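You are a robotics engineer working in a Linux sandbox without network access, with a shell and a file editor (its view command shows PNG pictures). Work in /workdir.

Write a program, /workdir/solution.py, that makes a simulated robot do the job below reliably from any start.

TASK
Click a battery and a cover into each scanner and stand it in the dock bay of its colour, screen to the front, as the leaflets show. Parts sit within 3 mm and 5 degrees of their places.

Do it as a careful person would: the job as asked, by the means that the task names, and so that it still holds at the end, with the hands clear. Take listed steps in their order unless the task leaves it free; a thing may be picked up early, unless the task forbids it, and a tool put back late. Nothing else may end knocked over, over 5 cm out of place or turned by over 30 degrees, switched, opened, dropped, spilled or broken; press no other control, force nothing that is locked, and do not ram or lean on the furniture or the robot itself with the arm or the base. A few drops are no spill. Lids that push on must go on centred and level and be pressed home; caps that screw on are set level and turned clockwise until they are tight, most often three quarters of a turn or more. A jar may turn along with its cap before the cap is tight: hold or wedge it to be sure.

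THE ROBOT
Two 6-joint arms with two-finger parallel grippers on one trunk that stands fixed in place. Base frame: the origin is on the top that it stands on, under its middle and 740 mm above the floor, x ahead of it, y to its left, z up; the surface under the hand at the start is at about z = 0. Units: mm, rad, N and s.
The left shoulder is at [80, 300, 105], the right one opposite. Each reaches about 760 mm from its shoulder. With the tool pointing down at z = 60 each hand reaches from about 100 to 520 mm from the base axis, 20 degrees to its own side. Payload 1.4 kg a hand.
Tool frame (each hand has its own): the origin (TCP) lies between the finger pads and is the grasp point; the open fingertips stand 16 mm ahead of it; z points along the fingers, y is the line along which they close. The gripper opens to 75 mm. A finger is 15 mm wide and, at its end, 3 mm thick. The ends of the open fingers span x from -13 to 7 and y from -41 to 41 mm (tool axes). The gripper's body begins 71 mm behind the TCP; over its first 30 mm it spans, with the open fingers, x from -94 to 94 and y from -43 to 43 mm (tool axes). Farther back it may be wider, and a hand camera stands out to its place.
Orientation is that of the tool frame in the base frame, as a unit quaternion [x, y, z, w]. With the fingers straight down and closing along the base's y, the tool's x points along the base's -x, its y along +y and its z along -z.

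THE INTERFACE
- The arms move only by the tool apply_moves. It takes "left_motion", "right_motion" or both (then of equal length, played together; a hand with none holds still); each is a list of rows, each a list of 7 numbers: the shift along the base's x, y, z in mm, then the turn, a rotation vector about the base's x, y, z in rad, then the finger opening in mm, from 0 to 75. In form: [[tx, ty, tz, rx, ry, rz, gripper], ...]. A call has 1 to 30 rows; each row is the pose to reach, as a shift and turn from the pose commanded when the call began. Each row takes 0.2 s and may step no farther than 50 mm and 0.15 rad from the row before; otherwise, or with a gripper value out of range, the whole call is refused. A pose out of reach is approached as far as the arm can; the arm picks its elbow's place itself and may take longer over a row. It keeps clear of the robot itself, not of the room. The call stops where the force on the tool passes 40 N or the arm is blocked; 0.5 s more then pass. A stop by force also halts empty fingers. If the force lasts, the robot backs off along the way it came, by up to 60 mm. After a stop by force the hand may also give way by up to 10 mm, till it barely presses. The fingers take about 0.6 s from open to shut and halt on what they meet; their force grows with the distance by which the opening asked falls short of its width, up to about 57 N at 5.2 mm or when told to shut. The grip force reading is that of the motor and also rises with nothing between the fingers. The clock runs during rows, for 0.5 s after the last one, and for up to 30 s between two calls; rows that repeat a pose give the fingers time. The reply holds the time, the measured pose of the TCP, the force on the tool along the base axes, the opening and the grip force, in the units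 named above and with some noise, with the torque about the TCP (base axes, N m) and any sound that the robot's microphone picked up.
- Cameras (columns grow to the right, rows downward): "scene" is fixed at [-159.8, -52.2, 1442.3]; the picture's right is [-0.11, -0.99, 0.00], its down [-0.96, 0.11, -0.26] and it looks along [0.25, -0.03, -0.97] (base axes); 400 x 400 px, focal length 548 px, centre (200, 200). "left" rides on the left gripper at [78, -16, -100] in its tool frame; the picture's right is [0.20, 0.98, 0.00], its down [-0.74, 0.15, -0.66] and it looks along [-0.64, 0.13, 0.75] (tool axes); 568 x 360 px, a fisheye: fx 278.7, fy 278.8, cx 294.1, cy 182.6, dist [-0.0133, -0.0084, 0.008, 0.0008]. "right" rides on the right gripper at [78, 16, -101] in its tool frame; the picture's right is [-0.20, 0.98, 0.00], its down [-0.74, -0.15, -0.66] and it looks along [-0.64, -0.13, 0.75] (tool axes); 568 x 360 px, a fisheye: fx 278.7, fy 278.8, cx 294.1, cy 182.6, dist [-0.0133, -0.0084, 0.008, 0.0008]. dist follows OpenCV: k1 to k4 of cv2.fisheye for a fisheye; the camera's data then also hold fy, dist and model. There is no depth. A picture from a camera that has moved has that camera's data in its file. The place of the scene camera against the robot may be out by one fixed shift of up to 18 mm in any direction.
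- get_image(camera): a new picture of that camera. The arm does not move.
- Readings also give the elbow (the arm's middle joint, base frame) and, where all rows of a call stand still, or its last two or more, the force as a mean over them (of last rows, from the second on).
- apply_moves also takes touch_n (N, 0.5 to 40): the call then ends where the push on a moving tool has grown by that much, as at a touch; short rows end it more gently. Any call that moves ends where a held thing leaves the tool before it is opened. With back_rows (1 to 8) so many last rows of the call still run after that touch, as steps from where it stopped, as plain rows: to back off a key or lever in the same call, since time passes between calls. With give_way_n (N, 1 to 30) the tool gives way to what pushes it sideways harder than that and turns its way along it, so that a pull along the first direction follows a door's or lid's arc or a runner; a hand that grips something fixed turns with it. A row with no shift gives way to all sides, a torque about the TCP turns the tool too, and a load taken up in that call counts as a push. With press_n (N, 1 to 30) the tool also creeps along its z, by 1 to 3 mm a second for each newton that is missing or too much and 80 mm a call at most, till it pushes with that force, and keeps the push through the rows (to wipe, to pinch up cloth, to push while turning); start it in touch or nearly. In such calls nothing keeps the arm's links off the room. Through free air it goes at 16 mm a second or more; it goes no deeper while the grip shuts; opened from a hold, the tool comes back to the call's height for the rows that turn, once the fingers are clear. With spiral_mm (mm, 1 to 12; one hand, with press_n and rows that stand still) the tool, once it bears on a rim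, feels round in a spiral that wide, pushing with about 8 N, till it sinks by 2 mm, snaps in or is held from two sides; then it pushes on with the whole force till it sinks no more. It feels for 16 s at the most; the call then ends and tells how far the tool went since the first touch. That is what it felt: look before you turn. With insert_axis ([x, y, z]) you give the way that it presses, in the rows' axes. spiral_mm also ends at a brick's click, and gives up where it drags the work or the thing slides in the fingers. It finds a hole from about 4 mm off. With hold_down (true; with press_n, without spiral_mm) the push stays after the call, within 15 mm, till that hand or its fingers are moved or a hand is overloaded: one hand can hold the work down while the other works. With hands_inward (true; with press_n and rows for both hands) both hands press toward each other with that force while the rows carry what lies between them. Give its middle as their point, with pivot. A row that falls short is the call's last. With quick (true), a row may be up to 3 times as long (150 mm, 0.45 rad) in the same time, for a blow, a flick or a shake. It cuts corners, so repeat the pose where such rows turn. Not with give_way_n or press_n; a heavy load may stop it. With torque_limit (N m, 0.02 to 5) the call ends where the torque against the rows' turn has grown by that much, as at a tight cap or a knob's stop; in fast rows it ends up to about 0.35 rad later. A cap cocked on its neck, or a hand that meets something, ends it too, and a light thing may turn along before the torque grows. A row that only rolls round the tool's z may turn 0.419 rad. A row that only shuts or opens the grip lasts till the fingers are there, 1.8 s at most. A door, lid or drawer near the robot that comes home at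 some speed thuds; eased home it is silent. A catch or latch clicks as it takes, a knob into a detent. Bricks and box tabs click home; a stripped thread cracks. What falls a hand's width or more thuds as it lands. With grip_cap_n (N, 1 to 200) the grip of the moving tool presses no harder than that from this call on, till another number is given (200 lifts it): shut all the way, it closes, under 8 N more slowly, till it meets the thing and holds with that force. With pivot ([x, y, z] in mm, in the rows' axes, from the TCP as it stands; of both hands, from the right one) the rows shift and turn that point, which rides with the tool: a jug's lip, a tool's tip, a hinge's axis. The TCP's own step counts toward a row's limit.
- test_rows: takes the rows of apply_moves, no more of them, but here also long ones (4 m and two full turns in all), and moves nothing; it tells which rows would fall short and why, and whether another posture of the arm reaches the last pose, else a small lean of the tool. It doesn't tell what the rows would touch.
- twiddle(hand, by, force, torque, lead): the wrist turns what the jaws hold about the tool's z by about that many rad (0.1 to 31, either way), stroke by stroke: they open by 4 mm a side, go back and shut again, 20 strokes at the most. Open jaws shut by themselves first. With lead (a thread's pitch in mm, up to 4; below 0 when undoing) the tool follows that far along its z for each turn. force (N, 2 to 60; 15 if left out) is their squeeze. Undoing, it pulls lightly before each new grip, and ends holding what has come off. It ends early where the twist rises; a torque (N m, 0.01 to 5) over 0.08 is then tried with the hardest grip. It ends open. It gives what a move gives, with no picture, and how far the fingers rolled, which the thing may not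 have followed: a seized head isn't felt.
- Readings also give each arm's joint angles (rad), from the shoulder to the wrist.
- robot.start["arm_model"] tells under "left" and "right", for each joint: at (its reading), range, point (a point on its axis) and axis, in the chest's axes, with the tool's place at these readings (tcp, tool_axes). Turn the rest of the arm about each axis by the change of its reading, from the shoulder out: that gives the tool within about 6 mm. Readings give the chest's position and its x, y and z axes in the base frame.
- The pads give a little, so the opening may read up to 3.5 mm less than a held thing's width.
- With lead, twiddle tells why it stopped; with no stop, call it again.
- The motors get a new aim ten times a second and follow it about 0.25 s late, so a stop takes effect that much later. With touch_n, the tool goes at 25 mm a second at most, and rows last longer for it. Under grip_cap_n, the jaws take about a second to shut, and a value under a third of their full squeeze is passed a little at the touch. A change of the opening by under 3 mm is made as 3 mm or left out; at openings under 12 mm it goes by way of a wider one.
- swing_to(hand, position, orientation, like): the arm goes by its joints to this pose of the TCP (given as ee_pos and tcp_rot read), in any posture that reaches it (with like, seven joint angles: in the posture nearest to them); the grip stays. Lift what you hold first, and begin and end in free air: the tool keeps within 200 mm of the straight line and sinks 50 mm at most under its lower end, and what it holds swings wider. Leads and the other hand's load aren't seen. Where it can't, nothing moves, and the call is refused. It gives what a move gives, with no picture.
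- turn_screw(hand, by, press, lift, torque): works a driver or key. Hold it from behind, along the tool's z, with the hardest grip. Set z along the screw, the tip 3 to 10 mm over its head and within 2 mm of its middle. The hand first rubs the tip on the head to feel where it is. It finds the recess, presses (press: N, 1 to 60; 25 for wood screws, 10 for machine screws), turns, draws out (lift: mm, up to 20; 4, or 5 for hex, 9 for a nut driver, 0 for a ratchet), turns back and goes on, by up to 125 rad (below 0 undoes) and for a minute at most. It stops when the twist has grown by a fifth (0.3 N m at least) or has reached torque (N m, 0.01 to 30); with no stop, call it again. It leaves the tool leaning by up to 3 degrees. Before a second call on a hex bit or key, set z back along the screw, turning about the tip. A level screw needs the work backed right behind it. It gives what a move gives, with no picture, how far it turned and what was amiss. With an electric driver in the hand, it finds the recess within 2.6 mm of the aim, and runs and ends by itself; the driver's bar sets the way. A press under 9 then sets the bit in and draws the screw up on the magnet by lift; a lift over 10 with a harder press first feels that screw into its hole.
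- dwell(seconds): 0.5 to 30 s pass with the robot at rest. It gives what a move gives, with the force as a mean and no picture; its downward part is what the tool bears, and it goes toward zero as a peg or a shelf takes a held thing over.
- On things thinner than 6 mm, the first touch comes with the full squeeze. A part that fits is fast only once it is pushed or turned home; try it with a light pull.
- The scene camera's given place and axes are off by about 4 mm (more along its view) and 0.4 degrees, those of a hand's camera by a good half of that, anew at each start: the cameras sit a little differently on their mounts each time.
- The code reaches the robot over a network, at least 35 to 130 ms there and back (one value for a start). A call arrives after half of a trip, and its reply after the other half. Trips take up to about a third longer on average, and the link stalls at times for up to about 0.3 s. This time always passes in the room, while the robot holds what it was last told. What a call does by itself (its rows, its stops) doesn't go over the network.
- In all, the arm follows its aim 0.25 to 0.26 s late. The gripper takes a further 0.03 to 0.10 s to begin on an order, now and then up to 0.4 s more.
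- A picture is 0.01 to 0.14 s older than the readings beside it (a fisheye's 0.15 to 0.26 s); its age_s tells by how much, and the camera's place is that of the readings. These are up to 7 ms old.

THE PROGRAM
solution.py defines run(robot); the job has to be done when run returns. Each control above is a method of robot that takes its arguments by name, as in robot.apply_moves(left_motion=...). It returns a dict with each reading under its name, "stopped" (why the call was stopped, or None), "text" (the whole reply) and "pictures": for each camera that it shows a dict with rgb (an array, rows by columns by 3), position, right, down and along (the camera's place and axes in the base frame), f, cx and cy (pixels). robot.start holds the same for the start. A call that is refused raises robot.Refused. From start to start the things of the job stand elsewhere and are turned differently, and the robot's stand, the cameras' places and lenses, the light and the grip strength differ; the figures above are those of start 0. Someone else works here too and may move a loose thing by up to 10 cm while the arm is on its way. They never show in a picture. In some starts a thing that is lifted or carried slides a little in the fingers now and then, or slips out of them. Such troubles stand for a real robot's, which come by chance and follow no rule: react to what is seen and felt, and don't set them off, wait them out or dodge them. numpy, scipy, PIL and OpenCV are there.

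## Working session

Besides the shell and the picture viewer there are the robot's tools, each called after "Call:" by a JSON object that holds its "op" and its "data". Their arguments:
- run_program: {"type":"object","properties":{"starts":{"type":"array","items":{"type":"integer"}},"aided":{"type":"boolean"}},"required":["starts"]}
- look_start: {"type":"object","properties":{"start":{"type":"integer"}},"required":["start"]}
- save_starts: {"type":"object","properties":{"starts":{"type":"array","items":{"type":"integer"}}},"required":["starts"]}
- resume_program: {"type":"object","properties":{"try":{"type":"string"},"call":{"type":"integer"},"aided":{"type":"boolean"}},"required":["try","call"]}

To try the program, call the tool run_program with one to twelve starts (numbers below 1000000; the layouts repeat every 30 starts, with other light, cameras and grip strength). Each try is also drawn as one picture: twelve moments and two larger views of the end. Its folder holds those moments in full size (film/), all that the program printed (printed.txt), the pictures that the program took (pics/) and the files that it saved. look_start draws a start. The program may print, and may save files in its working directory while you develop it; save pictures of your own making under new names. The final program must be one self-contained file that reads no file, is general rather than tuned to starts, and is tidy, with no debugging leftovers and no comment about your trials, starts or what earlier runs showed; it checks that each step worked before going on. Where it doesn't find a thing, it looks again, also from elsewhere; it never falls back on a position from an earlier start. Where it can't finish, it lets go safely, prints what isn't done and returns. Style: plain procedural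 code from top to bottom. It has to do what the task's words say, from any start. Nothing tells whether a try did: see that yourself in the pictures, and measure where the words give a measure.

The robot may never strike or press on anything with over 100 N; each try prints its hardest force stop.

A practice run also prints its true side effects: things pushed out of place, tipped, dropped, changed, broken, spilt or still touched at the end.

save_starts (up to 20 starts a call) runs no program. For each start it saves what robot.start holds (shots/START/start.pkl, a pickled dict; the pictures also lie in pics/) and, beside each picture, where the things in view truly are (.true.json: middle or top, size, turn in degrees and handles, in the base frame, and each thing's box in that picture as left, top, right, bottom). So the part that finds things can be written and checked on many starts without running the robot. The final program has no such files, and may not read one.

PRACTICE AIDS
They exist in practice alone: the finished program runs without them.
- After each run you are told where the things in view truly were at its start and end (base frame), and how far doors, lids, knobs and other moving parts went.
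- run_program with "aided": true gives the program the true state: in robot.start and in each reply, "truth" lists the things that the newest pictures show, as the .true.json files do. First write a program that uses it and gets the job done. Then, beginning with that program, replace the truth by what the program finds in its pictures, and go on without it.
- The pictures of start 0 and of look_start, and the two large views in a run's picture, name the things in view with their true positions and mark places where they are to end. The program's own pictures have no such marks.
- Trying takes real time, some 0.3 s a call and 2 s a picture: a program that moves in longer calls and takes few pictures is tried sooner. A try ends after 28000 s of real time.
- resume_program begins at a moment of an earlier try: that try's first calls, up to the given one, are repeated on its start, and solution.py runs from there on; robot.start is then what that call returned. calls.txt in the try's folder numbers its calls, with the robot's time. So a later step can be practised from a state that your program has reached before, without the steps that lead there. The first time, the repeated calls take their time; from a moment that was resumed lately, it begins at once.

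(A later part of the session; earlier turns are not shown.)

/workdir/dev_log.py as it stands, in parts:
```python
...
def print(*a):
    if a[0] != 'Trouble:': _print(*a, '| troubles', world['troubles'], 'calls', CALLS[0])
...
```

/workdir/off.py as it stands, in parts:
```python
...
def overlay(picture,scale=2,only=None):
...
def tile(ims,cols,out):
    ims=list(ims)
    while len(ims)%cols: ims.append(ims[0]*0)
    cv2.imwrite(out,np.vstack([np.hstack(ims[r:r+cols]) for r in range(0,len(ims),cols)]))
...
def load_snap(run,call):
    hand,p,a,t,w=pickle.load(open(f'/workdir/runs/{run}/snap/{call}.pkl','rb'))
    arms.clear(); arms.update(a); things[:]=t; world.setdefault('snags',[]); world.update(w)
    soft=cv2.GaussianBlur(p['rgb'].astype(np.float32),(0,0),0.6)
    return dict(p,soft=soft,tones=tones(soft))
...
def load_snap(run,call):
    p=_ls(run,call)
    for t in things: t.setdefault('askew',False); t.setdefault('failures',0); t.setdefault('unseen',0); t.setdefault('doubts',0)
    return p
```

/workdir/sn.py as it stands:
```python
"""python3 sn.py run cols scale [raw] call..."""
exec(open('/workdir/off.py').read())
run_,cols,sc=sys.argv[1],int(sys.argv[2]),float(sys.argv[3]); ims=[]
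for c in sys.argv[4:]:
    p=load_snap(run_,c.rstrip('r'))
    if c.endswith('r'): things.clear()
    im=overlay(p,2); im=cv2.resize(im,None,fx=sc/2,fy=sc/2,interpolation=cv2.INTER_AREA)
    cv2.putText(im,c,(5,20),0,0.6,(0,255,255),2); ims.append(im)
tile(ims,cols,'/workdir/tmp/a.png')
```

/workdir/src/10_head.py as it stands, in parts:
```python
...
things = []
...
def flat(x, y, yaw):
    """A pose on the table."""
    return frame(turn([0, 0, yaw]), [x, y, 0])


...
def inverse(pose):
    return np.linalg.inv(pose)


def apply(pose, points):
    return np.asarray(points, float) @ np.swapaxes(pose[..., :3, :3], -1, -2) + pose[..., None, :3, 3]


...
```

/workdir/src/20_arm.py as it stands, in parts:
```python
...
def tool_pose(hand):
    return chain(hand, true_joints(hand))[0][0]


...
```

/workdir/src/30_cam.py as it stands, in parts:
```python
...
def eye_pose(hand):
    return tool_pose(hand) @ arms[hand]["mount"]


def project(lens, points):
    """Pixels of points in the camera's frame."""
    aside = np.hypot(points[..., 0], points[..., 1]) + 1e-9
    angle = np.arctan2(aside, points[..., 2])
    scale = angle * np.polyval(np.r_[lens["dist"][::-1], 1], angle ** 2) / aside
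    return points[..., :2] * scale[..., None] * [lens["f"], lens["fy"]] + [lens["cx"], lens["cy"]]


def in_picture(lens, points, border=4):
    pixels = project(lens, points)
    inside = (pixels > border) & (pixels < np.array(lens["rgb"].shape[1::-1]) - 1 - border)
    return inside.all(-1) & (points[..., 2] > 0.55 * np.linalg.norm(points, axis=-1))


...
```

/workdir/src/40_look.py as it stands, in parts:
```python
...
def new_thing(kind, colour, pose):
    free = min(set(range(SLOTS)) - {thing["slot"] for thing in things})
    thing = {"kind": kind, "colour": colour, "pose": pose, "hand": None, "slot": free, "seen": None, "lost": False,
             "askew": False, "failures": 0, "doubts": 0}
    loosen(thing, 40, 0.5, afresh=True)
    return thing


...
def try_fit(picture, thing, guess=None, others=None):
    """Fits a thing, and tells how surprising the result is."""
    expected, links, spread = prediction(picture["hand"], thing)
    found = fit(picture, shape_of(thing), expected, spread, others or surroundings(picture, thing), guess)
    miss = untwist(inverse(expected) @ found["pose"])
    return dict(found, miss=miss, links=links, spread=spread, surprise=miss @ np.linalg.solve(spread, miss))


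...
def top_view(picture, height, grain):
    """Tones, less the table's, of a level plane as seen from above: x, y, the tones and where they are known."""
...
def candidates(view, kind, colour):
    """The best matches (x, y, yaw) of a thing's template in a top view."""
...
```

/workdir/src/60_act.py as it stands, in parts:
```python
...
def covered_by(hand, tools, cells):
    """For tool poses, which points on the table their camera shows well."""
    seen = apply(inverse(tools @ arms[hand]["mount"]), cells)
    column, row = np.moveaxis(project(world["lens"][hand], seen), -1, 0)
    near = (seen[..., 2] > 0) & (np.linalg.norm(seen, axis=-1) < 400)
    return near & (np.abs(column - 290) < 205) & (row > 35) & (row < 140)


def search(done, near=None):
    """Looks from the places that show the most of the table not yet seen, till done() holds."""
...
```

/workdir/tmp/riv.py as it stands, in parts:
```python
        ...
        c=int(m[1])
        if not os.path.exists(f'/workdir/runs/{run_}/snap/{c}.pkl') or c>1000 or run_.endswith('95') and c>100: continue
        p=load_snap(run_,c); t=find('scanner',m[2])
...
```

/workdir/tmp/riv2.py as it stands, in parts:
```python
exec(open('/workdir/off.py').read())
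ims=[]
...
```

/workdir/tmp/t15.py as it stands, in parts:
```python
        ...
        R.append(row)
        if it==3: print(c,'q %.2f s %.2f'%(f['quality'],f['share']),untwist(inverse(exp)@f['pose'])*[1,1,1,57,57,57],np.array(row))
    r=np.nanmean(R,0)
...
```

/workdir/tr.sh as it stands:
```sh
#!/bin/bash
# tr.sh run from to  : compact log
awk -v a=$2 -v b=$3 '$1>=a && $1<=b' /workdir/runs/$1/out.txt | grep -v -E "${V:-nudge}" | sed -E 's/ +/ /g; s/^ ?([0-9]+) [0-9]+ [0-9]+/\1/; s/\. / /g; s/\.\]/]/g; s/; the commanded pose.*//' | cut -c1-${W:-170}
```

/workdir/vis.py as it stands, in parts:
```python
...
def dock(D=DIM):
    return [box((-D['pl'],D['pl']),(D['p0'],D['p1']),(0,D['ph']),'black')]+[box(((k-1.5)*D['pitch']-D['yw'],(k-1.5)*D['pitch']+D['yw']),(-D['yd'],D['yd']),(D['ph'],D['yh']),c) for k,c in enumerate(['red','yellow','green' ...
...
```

Call:
{"op": "run_program", "data": {"starts": [95,114,115,116,117,118,119,120,121,122,123,124], "aided": true}}

```text
start 95: the program ran to its end; ended at 844 s after 758 calls; force stops 0; side effects: none; picture: runs/035_start95/film.png
truly, at the start (base frame, mm): parcel scanner middle [320.0, -12.0, 14.0], turned -97.0 degrees; parcel scanner middle [290.0, -205.0, 14.0], turned -87.0 degrees; parcel scanner middle [320.0, 96.0, 14.0], turned 98.0 degrees; parcel scanner middle [327.0, -120.0, 14.0], turned -85.0 degrees; scanner battery middle [189.0, 160.0, 9.0], turned -84.0 degrees; battery cover middle [197.0, -291.0, 7.0], turned -90.0 degrees; scanner battery middle [244.0, 273.0, 9.0], turned -88.0 degrees; battery cover middle [247.0, -431.0, 7.0], turned -72.0 degrees; scanner battery middle [278.0, 195.0, 9.0], turned -90.0 degrees; battery cover middle [324.0, -309.0,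 7.0], turned -95.0 degrees; scanner battery middle [370.0, 238.0, 9.0], turned 155.0 degrees; battery cover middle [363.0, -399.0, 7.0], turned -78.0 degrees; leaflet middle [612.0, -325.0, 133.0], turned -90.0 degrees; leaflet middle [604.0, 173.0, 133.0], turned -90.0 degrees; trial parcel middle [803.0, 406.0, 88.0], turned 97.0 degrees; trial parcel middle [795.0, -402.0, 23.0], turned 83.0 degrees
truly, at the end (base frame, mm): parcel scanner middle [461.0, 68.0, 87.0], turned 90.0 degrees; parcel scanner middle [461.0, -18.0, 87.0], turned 90.0 degrees; parcel scanner middle [461.0, -106.0, 87.0], turned 90.0 degrees; parcel scanner middle [460.0, -193.0, 87.0], turned 90.0 degrees; battery cover middle [471.0, -193.0, 87.0], turned 90.0 degrees; battery cover middle [472.0, 68.0, 87.0], turned -90.0 degrees; battery cover middle [472.0, -106.0, 87.0], turned 90.0 degrees; battery cover middle [472.0, -18.0, 87.0], turned 90.0 degrees; leaflet middle [612.0, -325.0, 133.0], turned -90.0 degrees; leaflet middle [604.0, 173.0, 133.0], turned -90.0 degrees
All four scanners stand in their bays. | troubles 1 calls 758

start 114: the program ran to its end; ended at 779 s after 697 calls; force stops 0; side effects: none; picture: runs/035_start114/film.png
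truly, at the start (base frame, mm): parcel scanner middle [244.0, 30.0, 14.0], turned -92.0 degrees; parcel scanner middle [238.0, -144.0, 14.0], turned -83.0 degrees; parcel scanner middle [291.0, 147.0, 14.0], turned -69.0 degrees; parcel scanner middle [262.0, -54.0, 14.0], turned -95.0 degrees; scanner battery middle [182.0, 241.0, 9.0], turned -90.0 degrees; battery cover middle [207.0, -225.0, 7.0], turned -95.0 degrees; scanner battery middle [250.0, 304.0, 9.0], turned -167.0 degrees; battery cover middle [164.0, -356.0, 7.0], turned 94.0 degrees; scanner battery middle [413.0, 252.0, 9.0], turned -91.0 degrees; battery cover middle [342.0, -244.0, 7.0], turned -71.0 degrees; scanner battery middle [416.0, 335.0, 9.0], turned -92.0 degrees; battery cover middle [306.0, -373.0, 7.0], turned -73.0 degrees; leaflet middle [604.0, -247.0, 133.0], turned -90.0 degrees; leaflet middle [597.0, 210.0, 133.0], turned -86.0 degrees; trial parcel middle [795.0, -352.0, 23.0], turned 83.0 degrees
truly, at the end (base frame, mm): parcel scanner middle [460.0, 118.0, 87.0], turned 90.0 degrees; parcel scanner middle [461.0, 31.0, 87.0], turned 90.0 degrees; parcel scanner middle [460.0, -56.0, 87.0], turned 90.0 degrees; parcel scanner middle [461.0, -143.0, 87.0], turned 90.0 degrees; battery cover middle [471.0, -56.0, 87.0], turned 90.0 degrees; battery cover middle [472.0, -143.0, 87.0], turned 90.0 degrees; battery cover middle [472.0, 118.0, 87.0], turned 90.0 degrees; battery cover middle [472.0, 31.0, 87.0], turned 90.0 degrees; leaflet middle [604.0, -247.0, 133.0], turned -90.0 degrees; leaflet middle [597.0, 210.0, 133.0], turned -86.0 degrees
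All four scanners stand in their bays. | troubles 0 calls 697

start 115: the program ran to its end; ended at 768 s after 735 calls; force stops 0; side effects: none; picture: runs/035_start115/film.png
truly, at the start (base frame, mm): parcel scanner middle [254.0, -116.0, 14.0], turned -100.0 degrees; parcel scanner middle [262.0, -309.0, 14.0], turned -94.0 degrees; parcel scanner middle [267.0, -9.0, 14.0], turned -96.0 degrees; parcel scanner middle [272.0, -214.0, 14.0], turned -95.0 degrees; scanner battery middle [245.0, 74.0, 9.0], turned -76.0 degrees; battery cover middle [256.0, -401.0, 7.0], turned 2.0 degrees; scanner battery middle [120.0, 120.0, 9.0], turned -101.0 degrees; battery cover middle [149.0, -451.0, 7.0], turned -156.0 degrees; scanner battery middle [424.0, 111.0, 9.0], turned -71.0 degrees; battery cover middle [375.0, -407.0, 7.0], turned -115.0 degrees; scanner battery middle [298.0, 205.0, 9.0], turned -84.0 degrees; battery cover middle [332.0, -519.0, 7.0], turned -128.0 degrees; leaflet middle [602.0, -427.0, 133.0], turned -92.0 degrees; leaflet middle [604.0, 68.0, 133.0], turned -89.0 degrees; trial parcel middle [803.0, 306.0, 88.0], turned 97.0 degrees; trial parcel middle [805.0, 308.0, 120.0], turned 81.0 degrees
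truly, at the end (base frame, mm): parcel scanner middle [460.0, -31.0, 87.0], turned 89.0 degrees; parcel scanner middle [460.0, -118.0, 87.0], turned 89.0 degrees; parcel scanner middle [460.0, -205.0, 87.0], turned 89.0 degrees; parcel scanner middle [460.0, -292.0, 87.0], turned 90.0 degrees; battery cover middle [471.0, -118.0, 87.0], turned -91.0 degrees; battery cover middle [472.0, -292.0, 87.0], turned 90.0 degrees; battery cover middle [471.0, -31.0, 87.0], turned 89.0 degrees; battery cover middle [471.0, -205.0, 87.0], turned 89.0 degrees; leaflet middle [602.0, -427.0, 133.0], turned -92.0 degrees; leaflet middle [604.0, 68.0, 133.0], turned -89.0 degrees
All four scanners stand in their bays. | troubles 0 calls 735

start 116: the program ran to its end; ended at 860 s after 739 calls; force stops 0; side effects: none; picture: runs/035_start116/film.png
truly, at the start (base frame, mm): parcel scanner middle [241.0, 17.0, 14.0], turned -89.0 degrees; parcel scanner middle [247.0, -172.0, 14.0], turned -86.0 degrees; parcel scanner middle [309.0, 122.0, 14.0], turned -93.0 degrees; parcel scanner middle [266.0, -85.0, 14.0], turned -97.0 degrees; scanner battery middle [218.0, 217.0, 9.0], turned -100.0 degrees; battery cover middle [255.0, -251.0, 7.0], turned -91.0 degrees; scanner battery middle [355.0, 392.0, 9.0], turned 148.0 degrees; battery cover middle [235.0, -383.0, 7.0], turned -72.0 degrees; scanner battery middle [425.0, 233.0, 9.0], turned 107.0 degrees; battery cover middle [368.0, -270.0, 7.0], turned -113.0 degrees; scanner battery middle [314.0, 238.0, 9.0], turned -57.0 degrees; battery cover middle [340.0, -392.0, 7.0], turned -76.0 degrees; leaflet middle [604.0, 223.0, 133.0], turned -90.0 degrees; leaflet middle [614.0, -259.0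, 133.0], turned -90.0 degrees; trial parcel middle [795.0, 298.0, 25.0], turned 98.0 degrees; trial parcel middle [795.0, -352.0, 23.0], turned 83.0 degrees
truly, at the end (base frame, mm): parcel scanner middle [460.0, 118.0, 87.0], turned 90.0 degrees; parcel scanner middle [460.0, 31.0, 87.0], turned 90.0 degrees; parcel scanner middle [460.0, -55.0, 87.0], turned 90.0 degrees; parcel scanner middle [460.0, -142.0, 87.0], turned 90.0 degrees; battery cover middle [472.0, -142.0, 87.0], turned 90.0 degrees; battery cover middle [471.0, -55.0, 87.0], turned 90.0 degrees; battery cover middle [471.0, 118.0, 87.0], turned 90.0 degrees; battery cover middle [472.0, 31.0, 87.0], turned 90.0 degrees; leaflet middle [604.0, 223.0, 133.0], turned -90.0 degrees; leaflet middle [614.0, -259.0, 133.0], turned -90.0 degrees
All four scanners stand in their bays. | troubles 0 calls 739

start 117: the program ran to its end; ended at 1112 s after 1031 calls; force stops 0; side effects: none; picture: runs/035_start117/film.png
truly, at the start (base frame, mm): parcel scanner middle [318.0, -63.0, 14.0], turned -94.0 degrees; parcel scanner middle [316.0, -265.0, 14.0], turned -78.0 degrees; parcel scanner middle [260.0, 38.0, 14.0], turned -94.0 degrees; parcel scanner middle [316.0, -167.0, 14.0], turned -93.0 degrees; scanner battery middle [128.0, 48.0, 9.0], turned -57.0 degrees; battery cover middle [176.0, -238.0, 7.0], turned -105.0 degrees; scanner battery middle [268.0, 135.0, 9.0], turned -102.0 degrees; battery cover middle [232.0, -444.0, 7.0], turned -69.0 degrees; scanner battery middle [401.0, 130.0, 9.0], turned -93.0 degrees; battery cover middle [336.0, -358.0, 7.0], turned -89.0 degrees; scanner battery middle [339.0, 248.0, 9.0], turned 100.0 degrees; battery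 cover middle [338.0, -444.0, 7.0], turned -52.0 degrees; leaflet middle [604.0, -347.0, 133.0], turned -90.0 degrees; leaflet middle [595.0, 135.0, 133.0], turned -86.0 degrees; trial parcel middle [795.0, -452.0, 23.0], turned 83.0 degrees
truly, at the end (base frame, mm): parcel scanner middle [461.0, 18.0, 87.0], turned 89.0 degrees; parcel scanner middle [462.0, -68.0, 87.0], turned 90.0 degrees; parcel scanner middle [460.0, -155.0, 87.0], turned 91.0 degrees; parcel scanner middle [460.0, -243.0, 87.0], turned 91.0 degrees; battery cover middle [472.0, 18.0, 87.0], turned 89.0 degrees; battery cover middle [474.0, -68.0, 87.0], turned 90.0 degrees; battery cover middle [471.0, -243.0, 87.0], turned 91.0 degrees; battery cover middle [471.0, -155.0, 87.0], turned 91.0 degrees; leaflet middle [604.0, -347.0, 133.0], turned -90.0 degrees; leaflet middle [595.0, 135.0, 133.0], turned -86.0 degrees
All four scanners stand in their bays. | troubles 20 calls 1031

start 118: the program ran to its end; ended at 776 s after 707 calls; force stops 0; side effects: none; picture: runs/035_start118/film.png
truly, at the start (base frame, mm): parcel scanner middle [270.0, 33.0, 14.0], turned -91.0 degrees; parcel scanner middle [218.0, -166.0, 14.0], turned -69.0 degrees; parcel scanner middle [275.0, 123.0, 14.0], turned -88.0 degrees; parcel scanner middle [271.0, -62.0, 14.0], turned -86.0 degrees; scanner battery middle [143.0, 207.0, 9.0], turned -25.0 degrees; battery cover middle [177.0, -280.0, 7.0], turned -87.0 degrees; scanner battery middle [227.0, 334.0, 9.0], turned -113.0 degrees; battery cover middle [189.0, -390.0, 7.0], turned -108.0 degrees; scanner battery middle [266.0, 220.0, 9.0], turned -88.0 degrees; battery cover middle [290.0, -267.0, 7.0], turned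 -86.0 degrees; scanner battery middle [367.0, 262.0, 9.0], turned -116.0 degrees; battery cover middle [361.0, -406.0, 7.0], turned -98.0 degrees; leaflet middle [554.0, -247.0, 133.0], turned -90.0 degrees; leaflet middle [557.0, 216.0, 133.0], turned -91.0 degrees; trial parcel middle [745.0, 298.0, 25.0], turned 98.0 degrees; trial parcel middle [745.0, -352.0, 23.0], turned 83.0 degrees
truly, at the end (base frame, mm): parcel scanner middle [412.0, 119.0, 87.0], turned 90.0 degrees; parcel scanner middle [411.0, 31.0, 87.0], turned 90.0 degrees; parcel scanner middle [410.0, -55.0, 87.0], turned 90.0 degrees; parcel scanner middle [412.0, -142.0, 87.0], turned 90.0 degrees; battery cover middle [423.0, -142.0, 87.0], turned -90.0 degrees; battery cover middle [422.0, -55.0, 87.0], turned 90.0 degrees; battery cover middle [423.0, 119.0, 87.0], turned 90.0 degrees; battery cover middle [422.0, 31.0, 87.0], turned 90.0 degrees; leaflet middle [554.0, -247.0, 133.0], turned -90.0 degrees; leaflet middle [557.0, 216.0, 133.0], turned -91.0 degrees
All four scanners stand in their bays. | troubles 0 calls 707

start 119: the program ran to its end; ended at 1107 s after 940 calls; force stops 0; side effects: none; picture: runs/035_start119/film.png
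truly, at the start (base frame, mm): parcel scanner middle [311.0, 168.0, 14.0], turned -87.0 degrees; parcel scanner middle [259.0, -20.0, 14.0], turned -106.0 degrees; parcel scanner middle [228.0, 270.0, 14.0], turned -93.0 degrees; parcel scanner middle [310.0, 84.0, 14.0], turned -94.0 degrees; battery cover middle [232.0, -126.0, 7.0], turned -93.0 degrees; scanner battery middle [264.0, 412.0, 9.0], turned 50.0 degrees; battery cover middle [98.0, -128.0, 7.0], turned -117.0 degrees; scanner battery middle [428.0, 399.0, 9.0], turned -127.0 degrees; battery cover middle [386.0, -111.0, 7.0], turned -87.0 degrees; scanner battery middle [438.0, 484.0, 9.0], turned -74.0 degrees; battery cover middle [426.0, -242.0, 7.0], turned -59.0 degrees; leaflet middle [607.0, 401.0, 133.0], turned -91.0 degrees; leaflet middle [600.0, -91.0, 133.0], turned -92.0 degrees; trial parcel middle [805.0, -367.0, 80.0], turned 84.0 degrees; trial parcel middle [805.0, -362.0, 30.0], turned 95.0 degrees; trial parcel middle [795.0, 448.0, 25.0], turned 98.0 degrees
truly, at the end (base frame, mm): parcel scanner middle [460.0, 269.0, 87.0], turned 90.0 degrees; parcel scanner middle [461.0, 181.0, 87.0], turned 90.0 degrees; parcel scanner middle [461.0, 94.0, 87.0], turned 90.0 degrees; parcel scanner middle [461.0, 7.0, 87.0], turned 90.0 degrees; battery cover middle [471.0, 269.0, 87.0], turned 90.0 degrees; battery cover middle [472.0, 7.0, 87.0], turned -90.0 degrees; battery cover middle [472.0, 181.0, 87.0], turned 90.0 degrees; battery cover middle [472.0, 94.0, 87.0], turned -90.0 degrees; leaflet middle [607.0, 401.0, 133.0], turned -91.0 degrees; leaflet middle [600.0, -91.0, 133.0], turned -92.0 degrees
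All four scanners stand in their bays. | troubles 7 calls 940

start 120: the program ran to its end; ended at 820 s after 724 calls; force stops 0; side effects: none; picture: runs/035_start120/film.png
truly, at the start (base frame, mm): parcel scanner middle [257.0, -79.0, 14.0], turned -89.0 degrees; parcel scanner middle [211.0, -255.0, 14.0], turned -82.0 degrees; parcel scanner middle [256.0, 23.0, 14.0], turned -99.0 degrees; parcel scanner middle [224.0, -169.0, 14.0], turned -89.0 degrees; scanner battery middle [79.0, 77.0, 9.0], turned -90.0 degrees; battery cover middle [192.0, -338.0, 7.0], turned -87.0 degrees; scanner battery middle [153.0, 222.0, 9.0], turned -93.0 degrees; battery cover middle [297.0, -530.0, 7.0], turned -85.0 degrees; scanner battery middle [354.0, 119.0, 9.0], turned -63.0 degrees; battery cover middle [326.0, -357.0, 7.0], turned -58.0 degrees; scanner battery middle [200.0, 153.0, 9.0], turned -98.0 degrees; battery cover middle [334.0, -452.0, 7.0], turned -86.0 degrees; leaflet middle [551.0, -339.0, 133.0], turned -91.0 degrees; leaflet middle [552.0, 151.0, 133.0], turned -87.0 degrees; trial parcel middle [745.0, 198.0, 25.0], turned 98.0 degrees; trial parcel middle [745.0, -452.0, 23.0], turned 83.0 degrees
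truly, at the end (base frame, mm): parcel scanner middle [411.0, 18.0, 87.0], turned 90.0 degrees; parcel scanner middle [410.0, -69.0, 87.0], turned 90.0 degrees; parcel scanner middle [410.0, -156.0, 87.0], turned 90.0 degrees; parcel scanner middle [411.0, -243.0, 87.0], turned 90.0 degrees; battery cover middle [422.0, -243.0, 87.0], turned -90.0 degrees; battery cover middle [422.0, -156.0, 87.0], turned 90.0 degrees; battery cover middle [422.0, 18.0, 87.0], turned 90.0 degrees; battery cover middle [422.0, -69.0, 87.0], turned 90.0 degrees; leaflet middle [551.0, -339.0, 133.0], turned -91.0 degrees; leaflet middle [552.0, 151.0, 133.0], turned -87.0 degrees
All four scanners stand in their bays. | troubles 0 calls 724

start 121: the program ran to its end; ended at 754 s after 675 calls; force stops 0; side effects: none; picture: runs/035_start121/film.png
truly, at the start (base frame, mm): parcel scanner middle [249.0, -56.0, 14.0], turned -92.0 degrees; parcel scanner middle [201.0, -254.0, 14.0], turned -90.0 degrees; parcel scanner middle [236.0, 38.0, 14.0], turned -81.0 degrees; parcel scanner middle [199.0, -176.0, 14.0], turned -90.0 degrees; scanner battery middle [133.0, 131.0, 9.0], turned -98.0 degrees; battery cover middle [166.0, -376.0, 7.0], turned -79.0 degrees; scanner battery middle [190.0, 216.0, 9.0], turned 53.0 degrees; battery cover middle [317.0, -561.0, 7.0], turned -161.0 degrees; scanner battery middle [330.0, 132.0, 9.0], turned 67.0 degrees; battery cover middle [306.0, -376.0, 7.0], turned -96.0 degrees; scanner battery middle [328.0, 213.0, 9.0], turned -44.0 degrees; battery cover middle [346.0, -460.0, 7.0], turned -95.0 degrees; leaflet middle [556.0, -343.0, 133.0], turned -92.0 degrees; leaflet middle [554.0, 123.0, 133.0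], turned -90.0 degrees; trial parcel middle [755.0, 358.0, 120.0], turned 81.0 degrees; trial parcel middle [755.0, 358.0, 35.0], turned 86.0 degrees
truly, at the end (base frame, mm): parcel scanner middle [410.0, 18.0, 87.0], turned 91.0 degrees; parcel scanner middle [412.0, -69.0, 87.0], turned 90.0 degrees; parcel scanner middle [412.0, -155.0, 87.0], turned 90.0 degrees; parcel scanner middle [411.0, -243.0, 87.0], turned 90.0 degrees; battery cover middle [422.0, -243.0, 87.0], turned -90.0 degrees; battery cover middle [423.0, -155.0, 87.0], turned 90.0 degrees; battery cover middle [423.0, -69.0, 87.0], turned 90.0 degrees; battery cover middle [421.0, 19.0, 87.0], turned 91.0 degrees; leaflet middle [556.0, -343.0, 133.0], turned -92.0 degrees; leaflet middle [554.0, 123.0, 133.0], turned -90.0 degrees
All four scanners stand in their bays. | troubles 3 calls 675

start 122: the program ran to its end; ended at 1074 s after 1005 calls; force stops 0; side effects: none; picture: runs/035_start122/film.png
truly, at the start (base frame, mm): parcel scanner middle [261.0, -62.0, 14.0], turned -86.0 degrees; parcel scanner middle [322.0, -273.0, 14.0], turned -96.0 degrees; parcel scanner middle [274.0, 42.0, 14.0], turned -82.0 degrees; parcel scanner middle [318.0, -186.0, 14.0], turned -90.0 degrees; scanner battery middle [228.0, 131.0, 9.0], turned -49.0 degrees; battery cover middle [161.0, -327.0, 7.0], turned -95.0 degrees; scanner battery middle [183.0, 226.0, 9.0], turned -116.0 degrees; battery cover middle [151.0, -419.0, 7.0], turned -121.0 degrees; scanner battery middle [455.0, 185.0, 9.0], turned -86.0 degrees; battery cover middle [266.0, -356.0, 7.0], turned -80.0 degrees; scanner battery middle [445.0, 247.0, 9.0], turned -110.0 degrees; battery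 cover middle [348.0, -465.0, 7.0], turned -31.0 degrees; leaflet middle [604.0, -347.0, 133.0], turned -90.0 degrees; leaflet middle [603.0, 118.0, 133.0], turned -89.0 degrees; trial parcel middle [795.0, -452.0, 23.0], turned 83.0 degrees
truly, at the end (base frame, mm): parcel scanner middle [460.0, 18.0, 87.0], turned 90.0 degrees; parcel scanner middle [462.0, -68.0, 87.0], turned 90.0 degrees; parcel scanner middle [462.0, -155.0, 87.0], turned 90.0 degrees; parcel scanner middle [460.0, -243.0, 87.0], turned 90.0 degrees; battery cover middle [472.0, -243.0, 87.0], turned -90.0 degrees; battery cover middle [473.0, -155.0, 87.0], turned 90.0 degrees; battery cover middle [474.0, -68.0, 87.0], turned 90.0 degrees; battery cover middle [471.0, 18.0, 87.0], turned -90.0 degrees; leaflet middle [604.0, -347.0, 133.0], turned -90.0 degrees; leaflet middle [603.0, 118.0, 133.0], turned -89.0 degrees
All four scanners stand in their bays. | troubles 4 calls 1005

start 123: the program ran to its end; ended at 714 s after 654 calls; force stops 0; side effects: none; picture: runs/035_start123/film.png
truly, at the start (base frame, mm): parcel scanner middle [321.0, -24.0, 14.0], turned -95.0 degrees; parcel scanner middle [268.0, -198.0, 14.0], turned -89.0 degrees; parcel scanner middle [310.0, 91.0, 14.0], turned -82.0 degrees; parcel scanner middle [313.0, -111.0, 14.0], turned -93.0 degrees; battery cover middle [223.0, -291.0, 7.0], turned -72.0 degrees; scanner battery middle [175.0, 237.0, 9.0], turned -96.0 degrees; battery cover middle [352.0, -488.0, 7.0], turned -88.0 degrees; scanner battery middle [280.0, 173.0, 9.0], turned -87.0 degrees; battery cover middle [381.0, -309.0, 7.0], turned -108.0 degrees; scanner battery middle [290.0, 272.0, 9.0], turned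 -166.0 degrees; battery cover middle [280.0, -400.0, 7.0], turned 179.0 degrees; leaflet middle [607.0, -288.0, 133.0], turned -91.0 degrees; leaflet middle [597.0, 194.0, 133.0], turned -87.0 degrees; trial parcel middle [795.0, 248.0, 25.0], turned 98.0 degrees; trial parcel middle [795.0, -402.0, 23.0], turned 83.0 degrees
truly, at the end (base frame, mm): parcel scanner middle [463.0, 68.0, 87.0], turned 90.0 degrees; parcel scanner middle [461.0, -18.0, 87.0], turned 90.0 degrees; parcel scanner middle [460.0, -105.0, 87.0], turned 90.0 degrees; parcel scanner middle [461.0, -193.0, 87.0], turned 90.0 degrees; battery cover middle [472.0, -193.0, 87.0], turned 90.0 degrees; battery cover middle [472.0, -105.0, 87.0], turned 90.0 degrees; battery cover middle [472.0, -18.0, 87.0], turned 90.0 degrees; battery cover middle [474.0, 68.0, 87.0], turned -90.0 degrees; leaflet middle [607.0, -288.0, 133.0], turned -91.0 degrees; leaflet middle [597.0, 194.0, 133.0], turned -87.0 degrees
All four scanners stand in their bays. | troubles 0 calls 654

start 124: the program ran to its end; ended at 949 s after 815 calls; force stops 0; side effects: none; picture: runs/035_start124/film.png
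truly, at the start (base frame, mm): parcel scanner middle [251.0, -133.0, 14.0], turned -88.0 degrees; parcel scanner middle [320.0, -329.0, 14.0], turned -86.0 degrees; parcel scanner middle [241.0, -43.0, 14.0], turned -90.0 degrees; parcel scanner middle [309.0, -209.0, 14.0], turned -88.0 degrees; scanner battery middle [254.0, 79.0, 9.0], turned 178.0 degrees; battery cover middle [181.0, -360.0, 7.0], turned -84.0 degrees; scanner battery middle [125.0, 104.0, 9.0], turned -160.0 degrees; battery cover middle [223.0, -513.0, 7.0], turned 90.0 degrees; scanner battery middle [323.0, 26.0, 9.0], turned -83.0 degrees; battery cover middle [375.0, -414.0, 7.0], turned -88.0 degrees; scanner battery middle [440.0, 182.0, 9.0], turned -107.0 degrees; battery cover middle [372.0, -499.0, 7.0], turned -76.0 degrees; leaflet middle [603.0, -368.0, 133.0], turned -93.0 degrees; leaflet middle [598.0, 94.0, 133.0], turned -87.0 degrees; trial parcel middle [803.0, 306.0, 88.0], turned 97.0 degrees; trial parcel middle [805.0, 308.0, 120.0], turned 81.0 degrees
truly, at the end (base frame, mm): parcel scanner middle [460.0, -31.0, 87.0], turned 90.0 degrees; parcel scanner middle [460.0, -118.0, 87.0], turned 91.0 degrees; parcel scanner middle [461.0, -206.0, 87.0], turned 90.0 degrees; parcel scanner middle [460.0, -293.0, 87.0], turned 90.0 degrees; battery cover middle [472.0, -293.0, 87.0], turned -90.0 degrees; battery cover middle [471.0, -118.0, 87.0], turned 91.0 degrees; battery cover middle [471.0, -31.0, 87.0], turned -90.0 degrees; battery cover middle [472.0, -206.0, 87.0], turned 90.0 degrees; leaflet middle [603.0, -368.0, 133.0], turned -93.0 degrees; leaflet middle [598.0, 94.0, 133.0], turned -87.0 degrees
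All four scanners stand in their bays. | troubles 1 calls 815
```

```bash
cd /workdir && cp -r src tmp/src_035; for s in 95 117 119 121 122 124; do echo "== $s"; grep -E "TROUBLE|STOP|ASKEW|straighten|drag|set_down|press_home" runs/035_start$s/out.txt | grep -v "held thing left" | sed -E 's/ +/ /g' | cut -c1-140; done
```

```text
== 95
 71 103 155 TROUBLE the scanner lies otherwise than it seemed
== 117
 199 227 308 TROUBLE the dock is not where it was
 210 238 326 TROUBLE the dock is not where it was
 220 248 340 TROUBLE the dock is not where it was
 230 256 354 TROUBLE the dock is not where it was
 240 265 367 TROUBLE the dock is not where it was
 250 274 380 TROUBLE the dock is not where it was
 261 284 395 TROUBLE the dock is not where it was
 271 293 407 TROUBLE the dock is not where it was
 281 302 419 TROUBLE the dock is not where it was
 291 311 431 TROUBLE the dock is not where it was
 303 323 447 TROUBLE the dock is not where it was
 313 332 460 TROUBLE the dock is not where it was
 325 344 476 TROUBLE the dock is not where it was
 336 355 491 TROUBLE the dock is not where it was
 346 364 503 TROUBLE the dock is not where it was
 356 373 516 TROUBLE the dock is not where it was
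 366 382 530 TROUBLE the dock is not where it was
 376 391 545 TROUBLE the dock is not where it was
 386 400 559 TROUBLE the dock is not where it was
 397 410 575 TROUBLE the dock is not where it was
== 119
 814 966 1037 TROUBLE no cover is to be seen
== 121
 480 538 673 TROUBLE the move was stopped: the battery slipped out of the fingers
 498 556 690 TROUBLE the move was stopped: the battery slipped out of the fingers
 506 570 699 TROUBLE no clear way for the right hand
== 122
 33 40 82 TROUBLE the move was stopped: the battery slipped out of the fingers
 69 75 128 TROUBLE the move was stopped: the battery slipped out of the fingers
 78 87 145 ASKEW battery None [256. -54. 31.] [-88. -1. -14.] b(259,-49,26 -87/12) c(161,-327,7 -95/0) b(183,226,9 -116/0) c(151,-419,7 -121
 109 112 171 TROUBLE the scanner is not where it was
 389 442 582 TROUBLE the left hand does not get to its place
== 124
 659 778 884 TROUBLE the cover cannot be taken as planned
```

```bash
cd /workdir && V='nudge' W=170 ./tr.sh 035_start117 170 222; V='nudge|look|hold|servo|go_to|survey' W=120 ./tr.sh 035_start117 395 1031 | grep -E "stand_in|lay_aside|hand_over"; ls runs/035_start117/snap | sort -n | awk -F. '$1>180 && $1<225' | tr '\n' ' '
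```

```text
172 hold True 0.92 gap 55.4 change [ 0.1 0.4 0.3 0.3 -0.1 -0.5]
172 hand_over right redscanner[258 -59] [24 -0 31]
172 go_to right [235 -27 134]
175 hold True 0.80 0.84 gap 55.4 change [-0.2 -0.1 0.1 -0 0.2 0.3]
178 servo left redscanner[233 -5] fn 3
179 look redscanner[234 -8] q0.99 s0.68 change [ 0.8 -4.9 1.8 -0.7 -0.5 -0.4] 
181 look redscanner[234 -9] q0.97 s0.70 change [ 0.7 -0.7 0.9 -0.2 -0.2 0.1] 
182 servo left redscanner[234 -9] fn 1.5
183 look redscanner[234 -9] q0.97 s0.72 change [ 0.3 -0 1.9 -0.3 -0.2 0.1] 
183 close_on left redscanner[234 -9] 56
188 hold True 0.98 gap 55.6 change [ 0.1 -0.9 0.5 -0.2 0 0.3]
188 stand_in_dock left redscanner[234 -7]
188 go_to left [401 18 172]
188 park right
194 hold True 0.46 0.95 gap 55.6 change [-0.2 -5.3 -3.4 3.1 -0.1 -0.3]
194 look dock[ 455 -113] q0.86 s0.51 change [ 0 2.2 1.2 0.2 -0.2 0.2] REL [ 2.9 34.7 -65.8 4.4 -1.1 1.3] F [-3.2 4.2 -5.2]
195 servo left dock[ 455 -113] fn 1.3
196 hold True 0.97 gap 55.6 change [ 0 -0.1 0.1 -0.1 -0 0 ]
196 look dock[ 455 -113] q0.90 s0.03 change [ 0 0 0 0 0 -0] REL [ 1 36.1 3.1 -0.2 0.6 -0.3] F [-4.8 5.4 -6.1]
198 hold True 0.97 gap 55.6 change [ 0 0 -0 0 0 -0]
198 look dock[ 455 -113] q0.94 s0.03 change [-0 0 -0 0 -0 -0] REL [ 1 36.1 3.1 -0.2 0.6 -0.3] F [-4.8 5.4 -6.1]
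199 survey left 11 -> 11 missing 0
199 TROUBLE the dock is not where it was
199 truth s(462,20,124 90/90) s(316,-265,14 -78/0) s(260,38,14 -94/0) s(316,-167,14 -93/0) b(128,48,9 -57/0) c(474,20,124 90/90) b(268,135,9 -102/0) c(232,-444,7 -69/0) b
199 recover
202 stand_in_dock left redscanner[452 19]
202 go_to left [402 18 178]
205 hold True 0.95 gap 55.6 change [-0 -0 -0 0.1 -0 -0 ]
205 look dock[ 456 -113] q0.83 s0.41 change [ 1 3.5 3.4 0.4 -0.4 0.2] REL [ -2 40.8 -54.2 0.6 -0.5 0.4] F [ 3.3 -3.6 -1.1]
206 servo left dock[ 456 -113] fn 1.3
207 hold True 0.97 gap 55.6 change [ 0 0.1 -0 -0.1 -0 0 ]
207 look dock[ 456 -113] q1.00 s0.02 change [ 0 -0 -0 -0 0 -0] REL [ 0.9 41.9 3.3 -0.6 0.1 -0.7] F [-3.2 2.1 -4.2]
209 hold True 0.98 gap 55.6 change [-0 0 -0 0 0 -0]
209 look dock[ 456 -113] q1.00 s0.02 change [ 0 -0 0 -0 0 -0] REL [ 0.8 41.9 3.2 -0.6 0.1 -0.7] F [-3.2 2.1 -4.2]
210 survey left 11 -> 11 missing 0
210 TROUBLE the dock is not where it was
210 truth s(462,19,131 90/90) s(316,-265,14 -78/0) s(260,38,14 -94/0) s(316,-167,14 -93/0) b(128,48,9 -57/0) c(473,19,131 90/90) b(268,135,9 -102/0) c(232,-444,7 -69/0) b
210 recover
212 stand_in_dock left redscanner[450 20]
212 go_to left [402 18 178]
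215 hold True 0.95 gap 55.6 change [-0 -0.1 0 0.1 0 -0 ]
215 look dock[ 456 -113] q0.84 s0.40 change [ 0.8 2.4 2 0.2 -0.3 0.2] REL [ -1.3 40.7 -53 0.4 -0.2 0.8] F [ 2.9 -3.7 -0.1]
216 servo left dock[ 456 -113] fn 1.3
217 hold True 0.97 gap 55.6 change [ 0 0.1 -0 -0.1 -0 0 ]
217 look dock[ 456 -113] q0.96 s0.02 change [ 0 0 0 -0 0 -0] REL [ 2.2 41.1 0.9 -0.4 0.2 -0.7] F [-4.6 4 -5.6]
219 hold True 0.97 gap 55.6 change [-0 -0 -0 0 0 0]
219 look dock[ 456 -113] q0.95 s0.02 change [ 0 0 -0 -0 0 0] REL [ 2.2 41.1 0.8 -0.4 0.2 -0.7] F [-4.6 4 -5.6]
220 survey left 11 -> 11 missing 0
220 TROUBLE the dock is not where it was
220 truth s(460,21,130 90/90) s(316,-265,14 -78/0) s(260,38,14 -94/0) s(316,-167,14 -93/0) b(128,48,9 -57/0) c(471,21,130 90/90) b(268,135,9 -102/0) c(232,-444,7 -69/0) b
220 recover
222 stand_in_dock left redscanner[448 21]
222 go_to left [402 18 178]
399 lay_aside left
399 hand_over left redscanner[448 20] [-11 0 21]
563 hand_over left yellowscanner[259 -56] [25 -0 33]
581 stand_in_dock right yellowscanner[231 8]
685 hand_over left greenscanner[259 41] [22 -0 34]
702 stand_in_dock right greenscanner[230 7]
893 hand_over left bluescanner[249 2] [22 -0 34]
908 stand_in_dock right bluescanner[233 2]
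966 hand_over right redscanner[258 -2] [23 -0 31]
988 stand_in_dock left redscanner[233 -6]
181.pkl 183.pkl 188.pkl 194.pkl 196.pkl 198.pkl 205.pkl 207.pkl 209.pkl 215.pkl 217.pkl 219.pkl 
```

```bash
cd /workdir && python3 sn.py 035_start117 2 1.4 194 196 205 207; python3 - <<'EOF'
import glob,re,numpy as np
S=[]
for f in sorted(glob.glob('/workdir/runs/03[1245]_*/out.txt')):
    s=[(int(l.split()[0]),float(m[1]),float(m[2])) for l in open(f) if (m:=re.search(r'look dock\S*.*? q([\d.]+) s([\d.]+)',l))]
    a=np.array(s); S.append(a)
    if a[:,2].min()<0.16: print(f.split('/')[3], 'n',len(a),'share',np.sort(a[:,2])[:6],'q',np.sort(a[:,1])[:3])
a=np.vstack(S); print(np.percentile(a[:,2],[1,5,25,50]),np.percentile(a[:,1],[0,1,5,25,50]))
EOF
```

```text
032_start82 n 35 share [0.15 0.15 0.24 0.28 0.28 0.28] q [0.61 0.63 0.63]
032_start92 n 32 share [0.13 0.14 0.16 0.2  0.25 0.28] q [0.65 0.75 0.75]
034_start107 n 38 share [0.15 0.15 0.28 0.3  0.34 0.35] q [0.75 0.76 0.78]
034_start110 n 32 share [0.13 0.19 0.24 0.28 0.28 0.33] q [0.65 0.66 0.74]
035_start115 n 33 share [0.15 0.19 0.2  0.33 0.38 0.38] q [0.76 0.76 0.78]
035_start117 n 94 share [0.   0.   0.01 0.01 0.01 0.01] q [0.   0.   0.67]
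035_start122 n 36 share [0.14 0.19 0.2  0.25 0.28 0.34] q [0.68 0.72 0.76]
035_start124 n 34 share [0.13 0.15 0.16 0.22 0.32 0.34] q [0.73 0.75 0.75]
[0.02 0.19 0.39 0.52] [0.   0.62 0.71 0.8  0.84]
```

View /workdir/tmp/a.png

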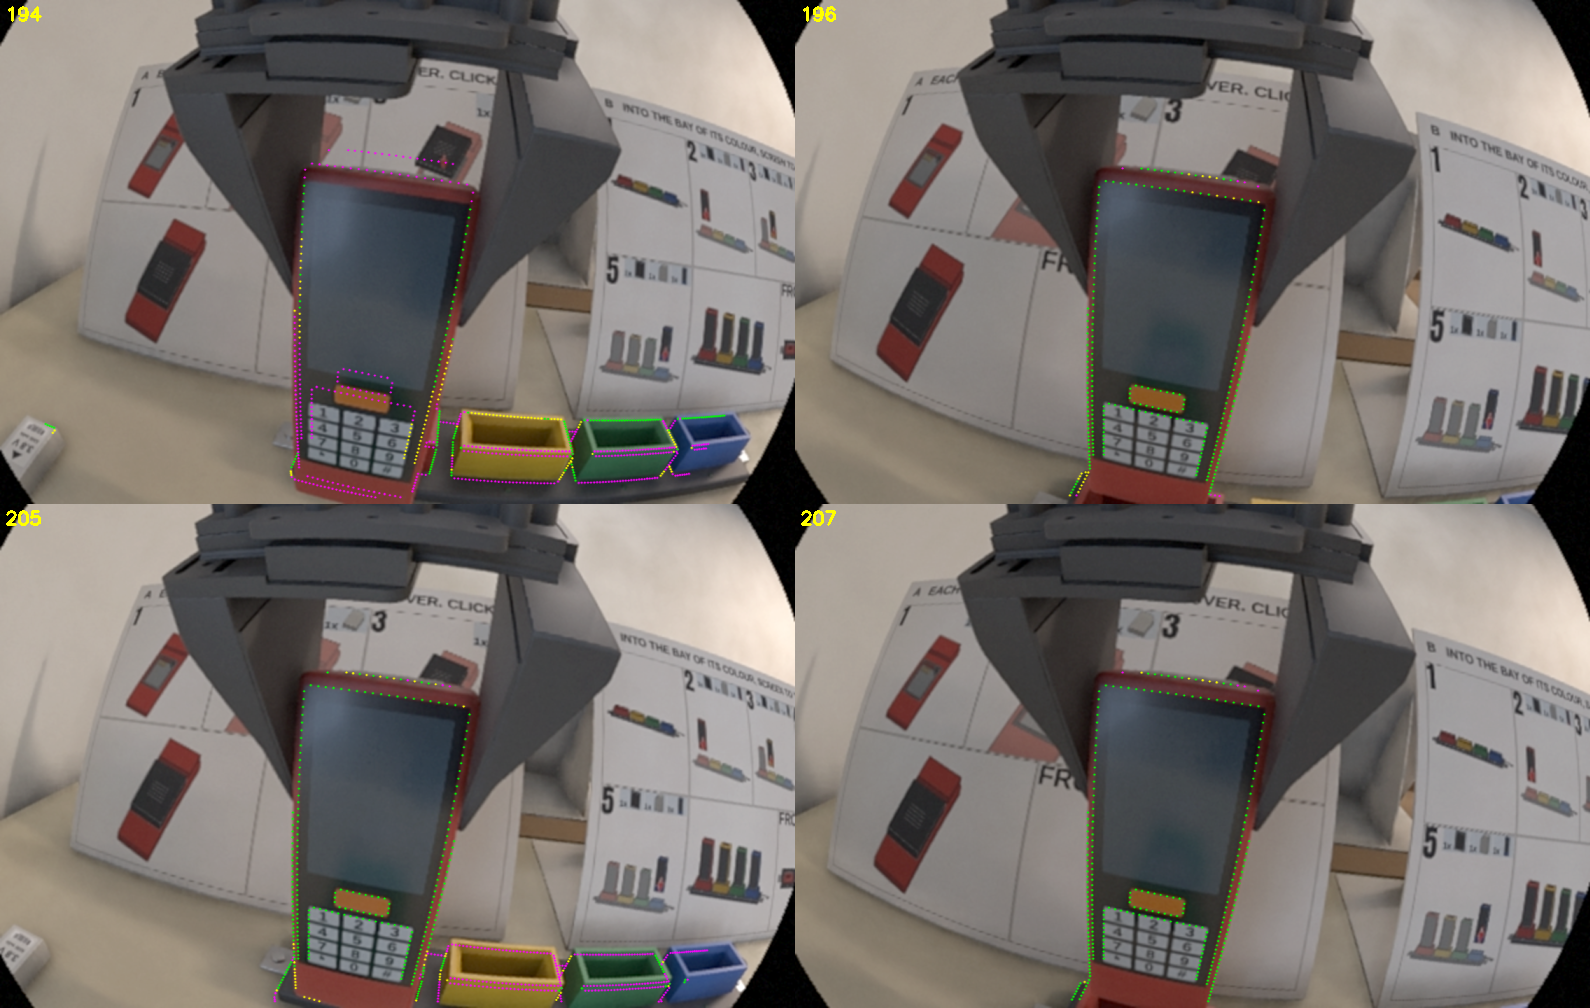

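```bash
cd /workdir && python3 - <<'EOF'
import glob,re,numpy as np
R=[]
for f in sorted(glob.glob('/workdir/runs/03[1245]_*/out.txt')):
    if '117' in f: continue
    L=open(f).read().split('\n')
    for i,l in enumerate(L):
        if re.search(r'servo \w+ dock.* 1\.3',l):
            for k in L[i+1:i+4]:
                m=re.search(r'look dock.*REL \[(.*?)\]',k)
                if m: R.append(np.array(m[1].split(),float)); break
R=np.array(R); print(len(R)); print(np.percentile(R,[0,2,16,50,84,98,100],axis=0).round(1))
EOF
V='nudge|look|hold|servo|go_to' W=200 ./tr.sh 035_start119 735 860; grep -n "survey" runs/035_start119/out.txt | head -24 | sed -E 's/ +/ /g'
```

```text
187
[[-6.5 29.5 -9.5 -0.8 -0.8 -1.1]
 [-4.7 32.3 -6.4 -0.5 -0.5 -0.7]
 [-2.1 34.4 -3.9 -0.1 -0.3 -0.3]
 [ 0.  35.7 -1.5  0.3  0.  -0.1]
 [ 1.8 37.2  0.8  0.7  0.4  0.2]
 [ 4.4 38.8  3.4  1.2  0.6  0.6]
 [ 5.3 40.3  5.4  2.3  0.8  0.8]]
736 survey left 5 -> 5 Db missing 1
739 survey left 5 -> 5 missing 1
742 survey left 5 -> 5 missing 1
745 survey right 5 -> 5 missing 1
748 survey right 5 -> 5 missing 1
751 survey left 5 -> 5 missing 1
751 park right
757 survey left 5 -> 5 Db missing 1
760 survey left 5 -> 5 D missing 1
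763 survey left 5 -> 5 Db missing 1
763 park left
769 survey right 5 -> 5 Db missing 1
772 survey left 5 -> 5 missing 1
775 survey right 5 -> 5 b missing 1
778 survey left 5 -> 5 D missing 1
781 survey left 5 -> 5 D missing 1
784 survey left 5 -> 5 missing 1
784 park right
790 survey left 5 -> 5 Db missing 1
793 survey right 5 -> 5 missing 1
797 survey left 5 -> 5 missing 1
800 survey right 5 -> 5 missing 1
803 survey left 5 -> 5 Db missing 1
803 park left
808 survey right 5 -> 5 missing 1
811 survey left 5 -> 5 missing 1
814 survey left 5 -> 5 missing 1
814 TROUBLE no cover is to be seen
814 truth s(460,269,87 90/90) s(461,181,87 90/90) s(461,94,87 90/90) s(260,3,14 -90/0) b(260,3,19 -91/0) c(471,269,87 90/90) b(466,269,87 90/90) c(98,-128,7 -117/0) c(472,181,87 90/90) b(466,181,87 90
814 recover
816 fetch cover bluescanner[261 1]
816 search fn None
819 survey right 5 -> 5 D missing 1
822 survey left 5 -> 5 D missing 1
822 park right
827 survey left 5 -> 6 DbC missing 0
827 pick_up right cover[ 100 -130] way0.0
832 survey right 6 -> 6 bC missing 0
842 close_on right cover[ 99 -130] 52
845 fit_part right cover[ 99 -132] bluescanner[261 1]
845 park left
2: 3 3 18 survey left 0 -> 3 DBB missing 10
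3: 6 8 34 survey left 3 -> 9 DrgCCBB missing 4
4: 9 15 45 survey left 9 -> 9 BBBB missing 4
5: 12 20 58 survey right 9 -> 12 CCybC missing 1
6: 15 24 63 survey left 12 -> 12 missing 1
7: 18 27 68 survey right 12 -> 12 rCCybC missing 1
8: 21 31 75 survey left 12 -> 12 BBgBB missing 1
9: 25 39 82 survey right 12 -> 12 C missing 1
10: 28 42 89 survey left 12 -> 12 Drgb missing 1
11: 31 48 97 survey left 12 -> 12 BB missing 1
12: 34 52 105 survey left 12 -> 12 DBBrgBB missing 1
13: 37 55 109 survey right 12 -> 12 CCC missing 1
14: 40 58 115 survey left 12 -> 12 BgBB missing 1
15: 43 62 120 survey right 12 -> 12 CCyC missing 1
16: 46 66 124 survey left 12 -> 12 BBB missing 1
18: 52 77 132 survey left 12 -> 12 DrCyb missing 1
20: 57 84 137 survey right 12 -> 12 DrCybC missing 1
21: 60 87 141 survey left 12 -> 12 DBBrgBBb missing 1
22: 64 95 147 survey right 12 -> 12 C missing 1
23: 67 101 153 survey left 12 -> 12 DrCyb missing 1
24: 70 106 158 survey left 12 -> 12 BBB missing 1
25: 73 113 163 survey right 12 -> 12 DrCCybC missing 1
26: 76 119 169 survey left 12 -> 12 BB missing 1
27: 79 126 176 survey left 12 -> 12 B missing 1
```

```bash
cd /workdir && cat > tmp/d5.py <<'EOF'
exec(open('/workdir/off.py').read())
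import os
run_='035_start119'; ims=[]
for c in sorted(int(f[:-4]) for f in os.listdir(f'/workdir/runs/{run_}/snap')):
    if not (c<90 or 730<c<830): continue
    p=load_snap(run_,c); h=p['hand']
    s=apply(inverse(eye_pose(h)),[[98,-128,7]]); 
    cov=covered_by(h,tool_pose(h)[None],np.array([[95.,-125,0]]))[0,0]
    if in_picture(p,s)[0] and np.linalg.norm(s)<480:
        view=top_view(p,7,3.0); cs=[k for k in candidates(view,'cover',None) if np.hypot(k[0]-98,k[1]+128)<40]
        t=new_thing('cover',None,flat(98,-128,np.radians(-117))); f=try_fit(p,t)
        print(c,h,project(p,s)[0].round(),np.linalg.norm(s).round(),'covered',cov,'cand',np.round(cs,1),'q %.2f s %.2f'%(f['quality'],f['share']))
        if cov: things.append(t); im=overlay(p,1); cv2.putText(im,str(c),(5,20),0,0.6,(0,255,255),2); ims.append(im)
tile(ims[:9],3,'/workdir/tmp/a.png')
EOF
python3 tmp/d5.py
```

```text
Traceback (most recent call last):
  File "/workdir/tmp/d5.py", line 8, in <module>
    cov=covered_by(h,tool_pose(h)[None],np.array([[95.,-125,0]]))[0,0]
        ~~~~~~~~~~^^^^^^^^^^^^^^^^^^^^^^^^^^^^^^^^^^^^^^^^^^^^^^^
  File "<string>", line 1585, in covered_by
KeyError: 'lens'
```

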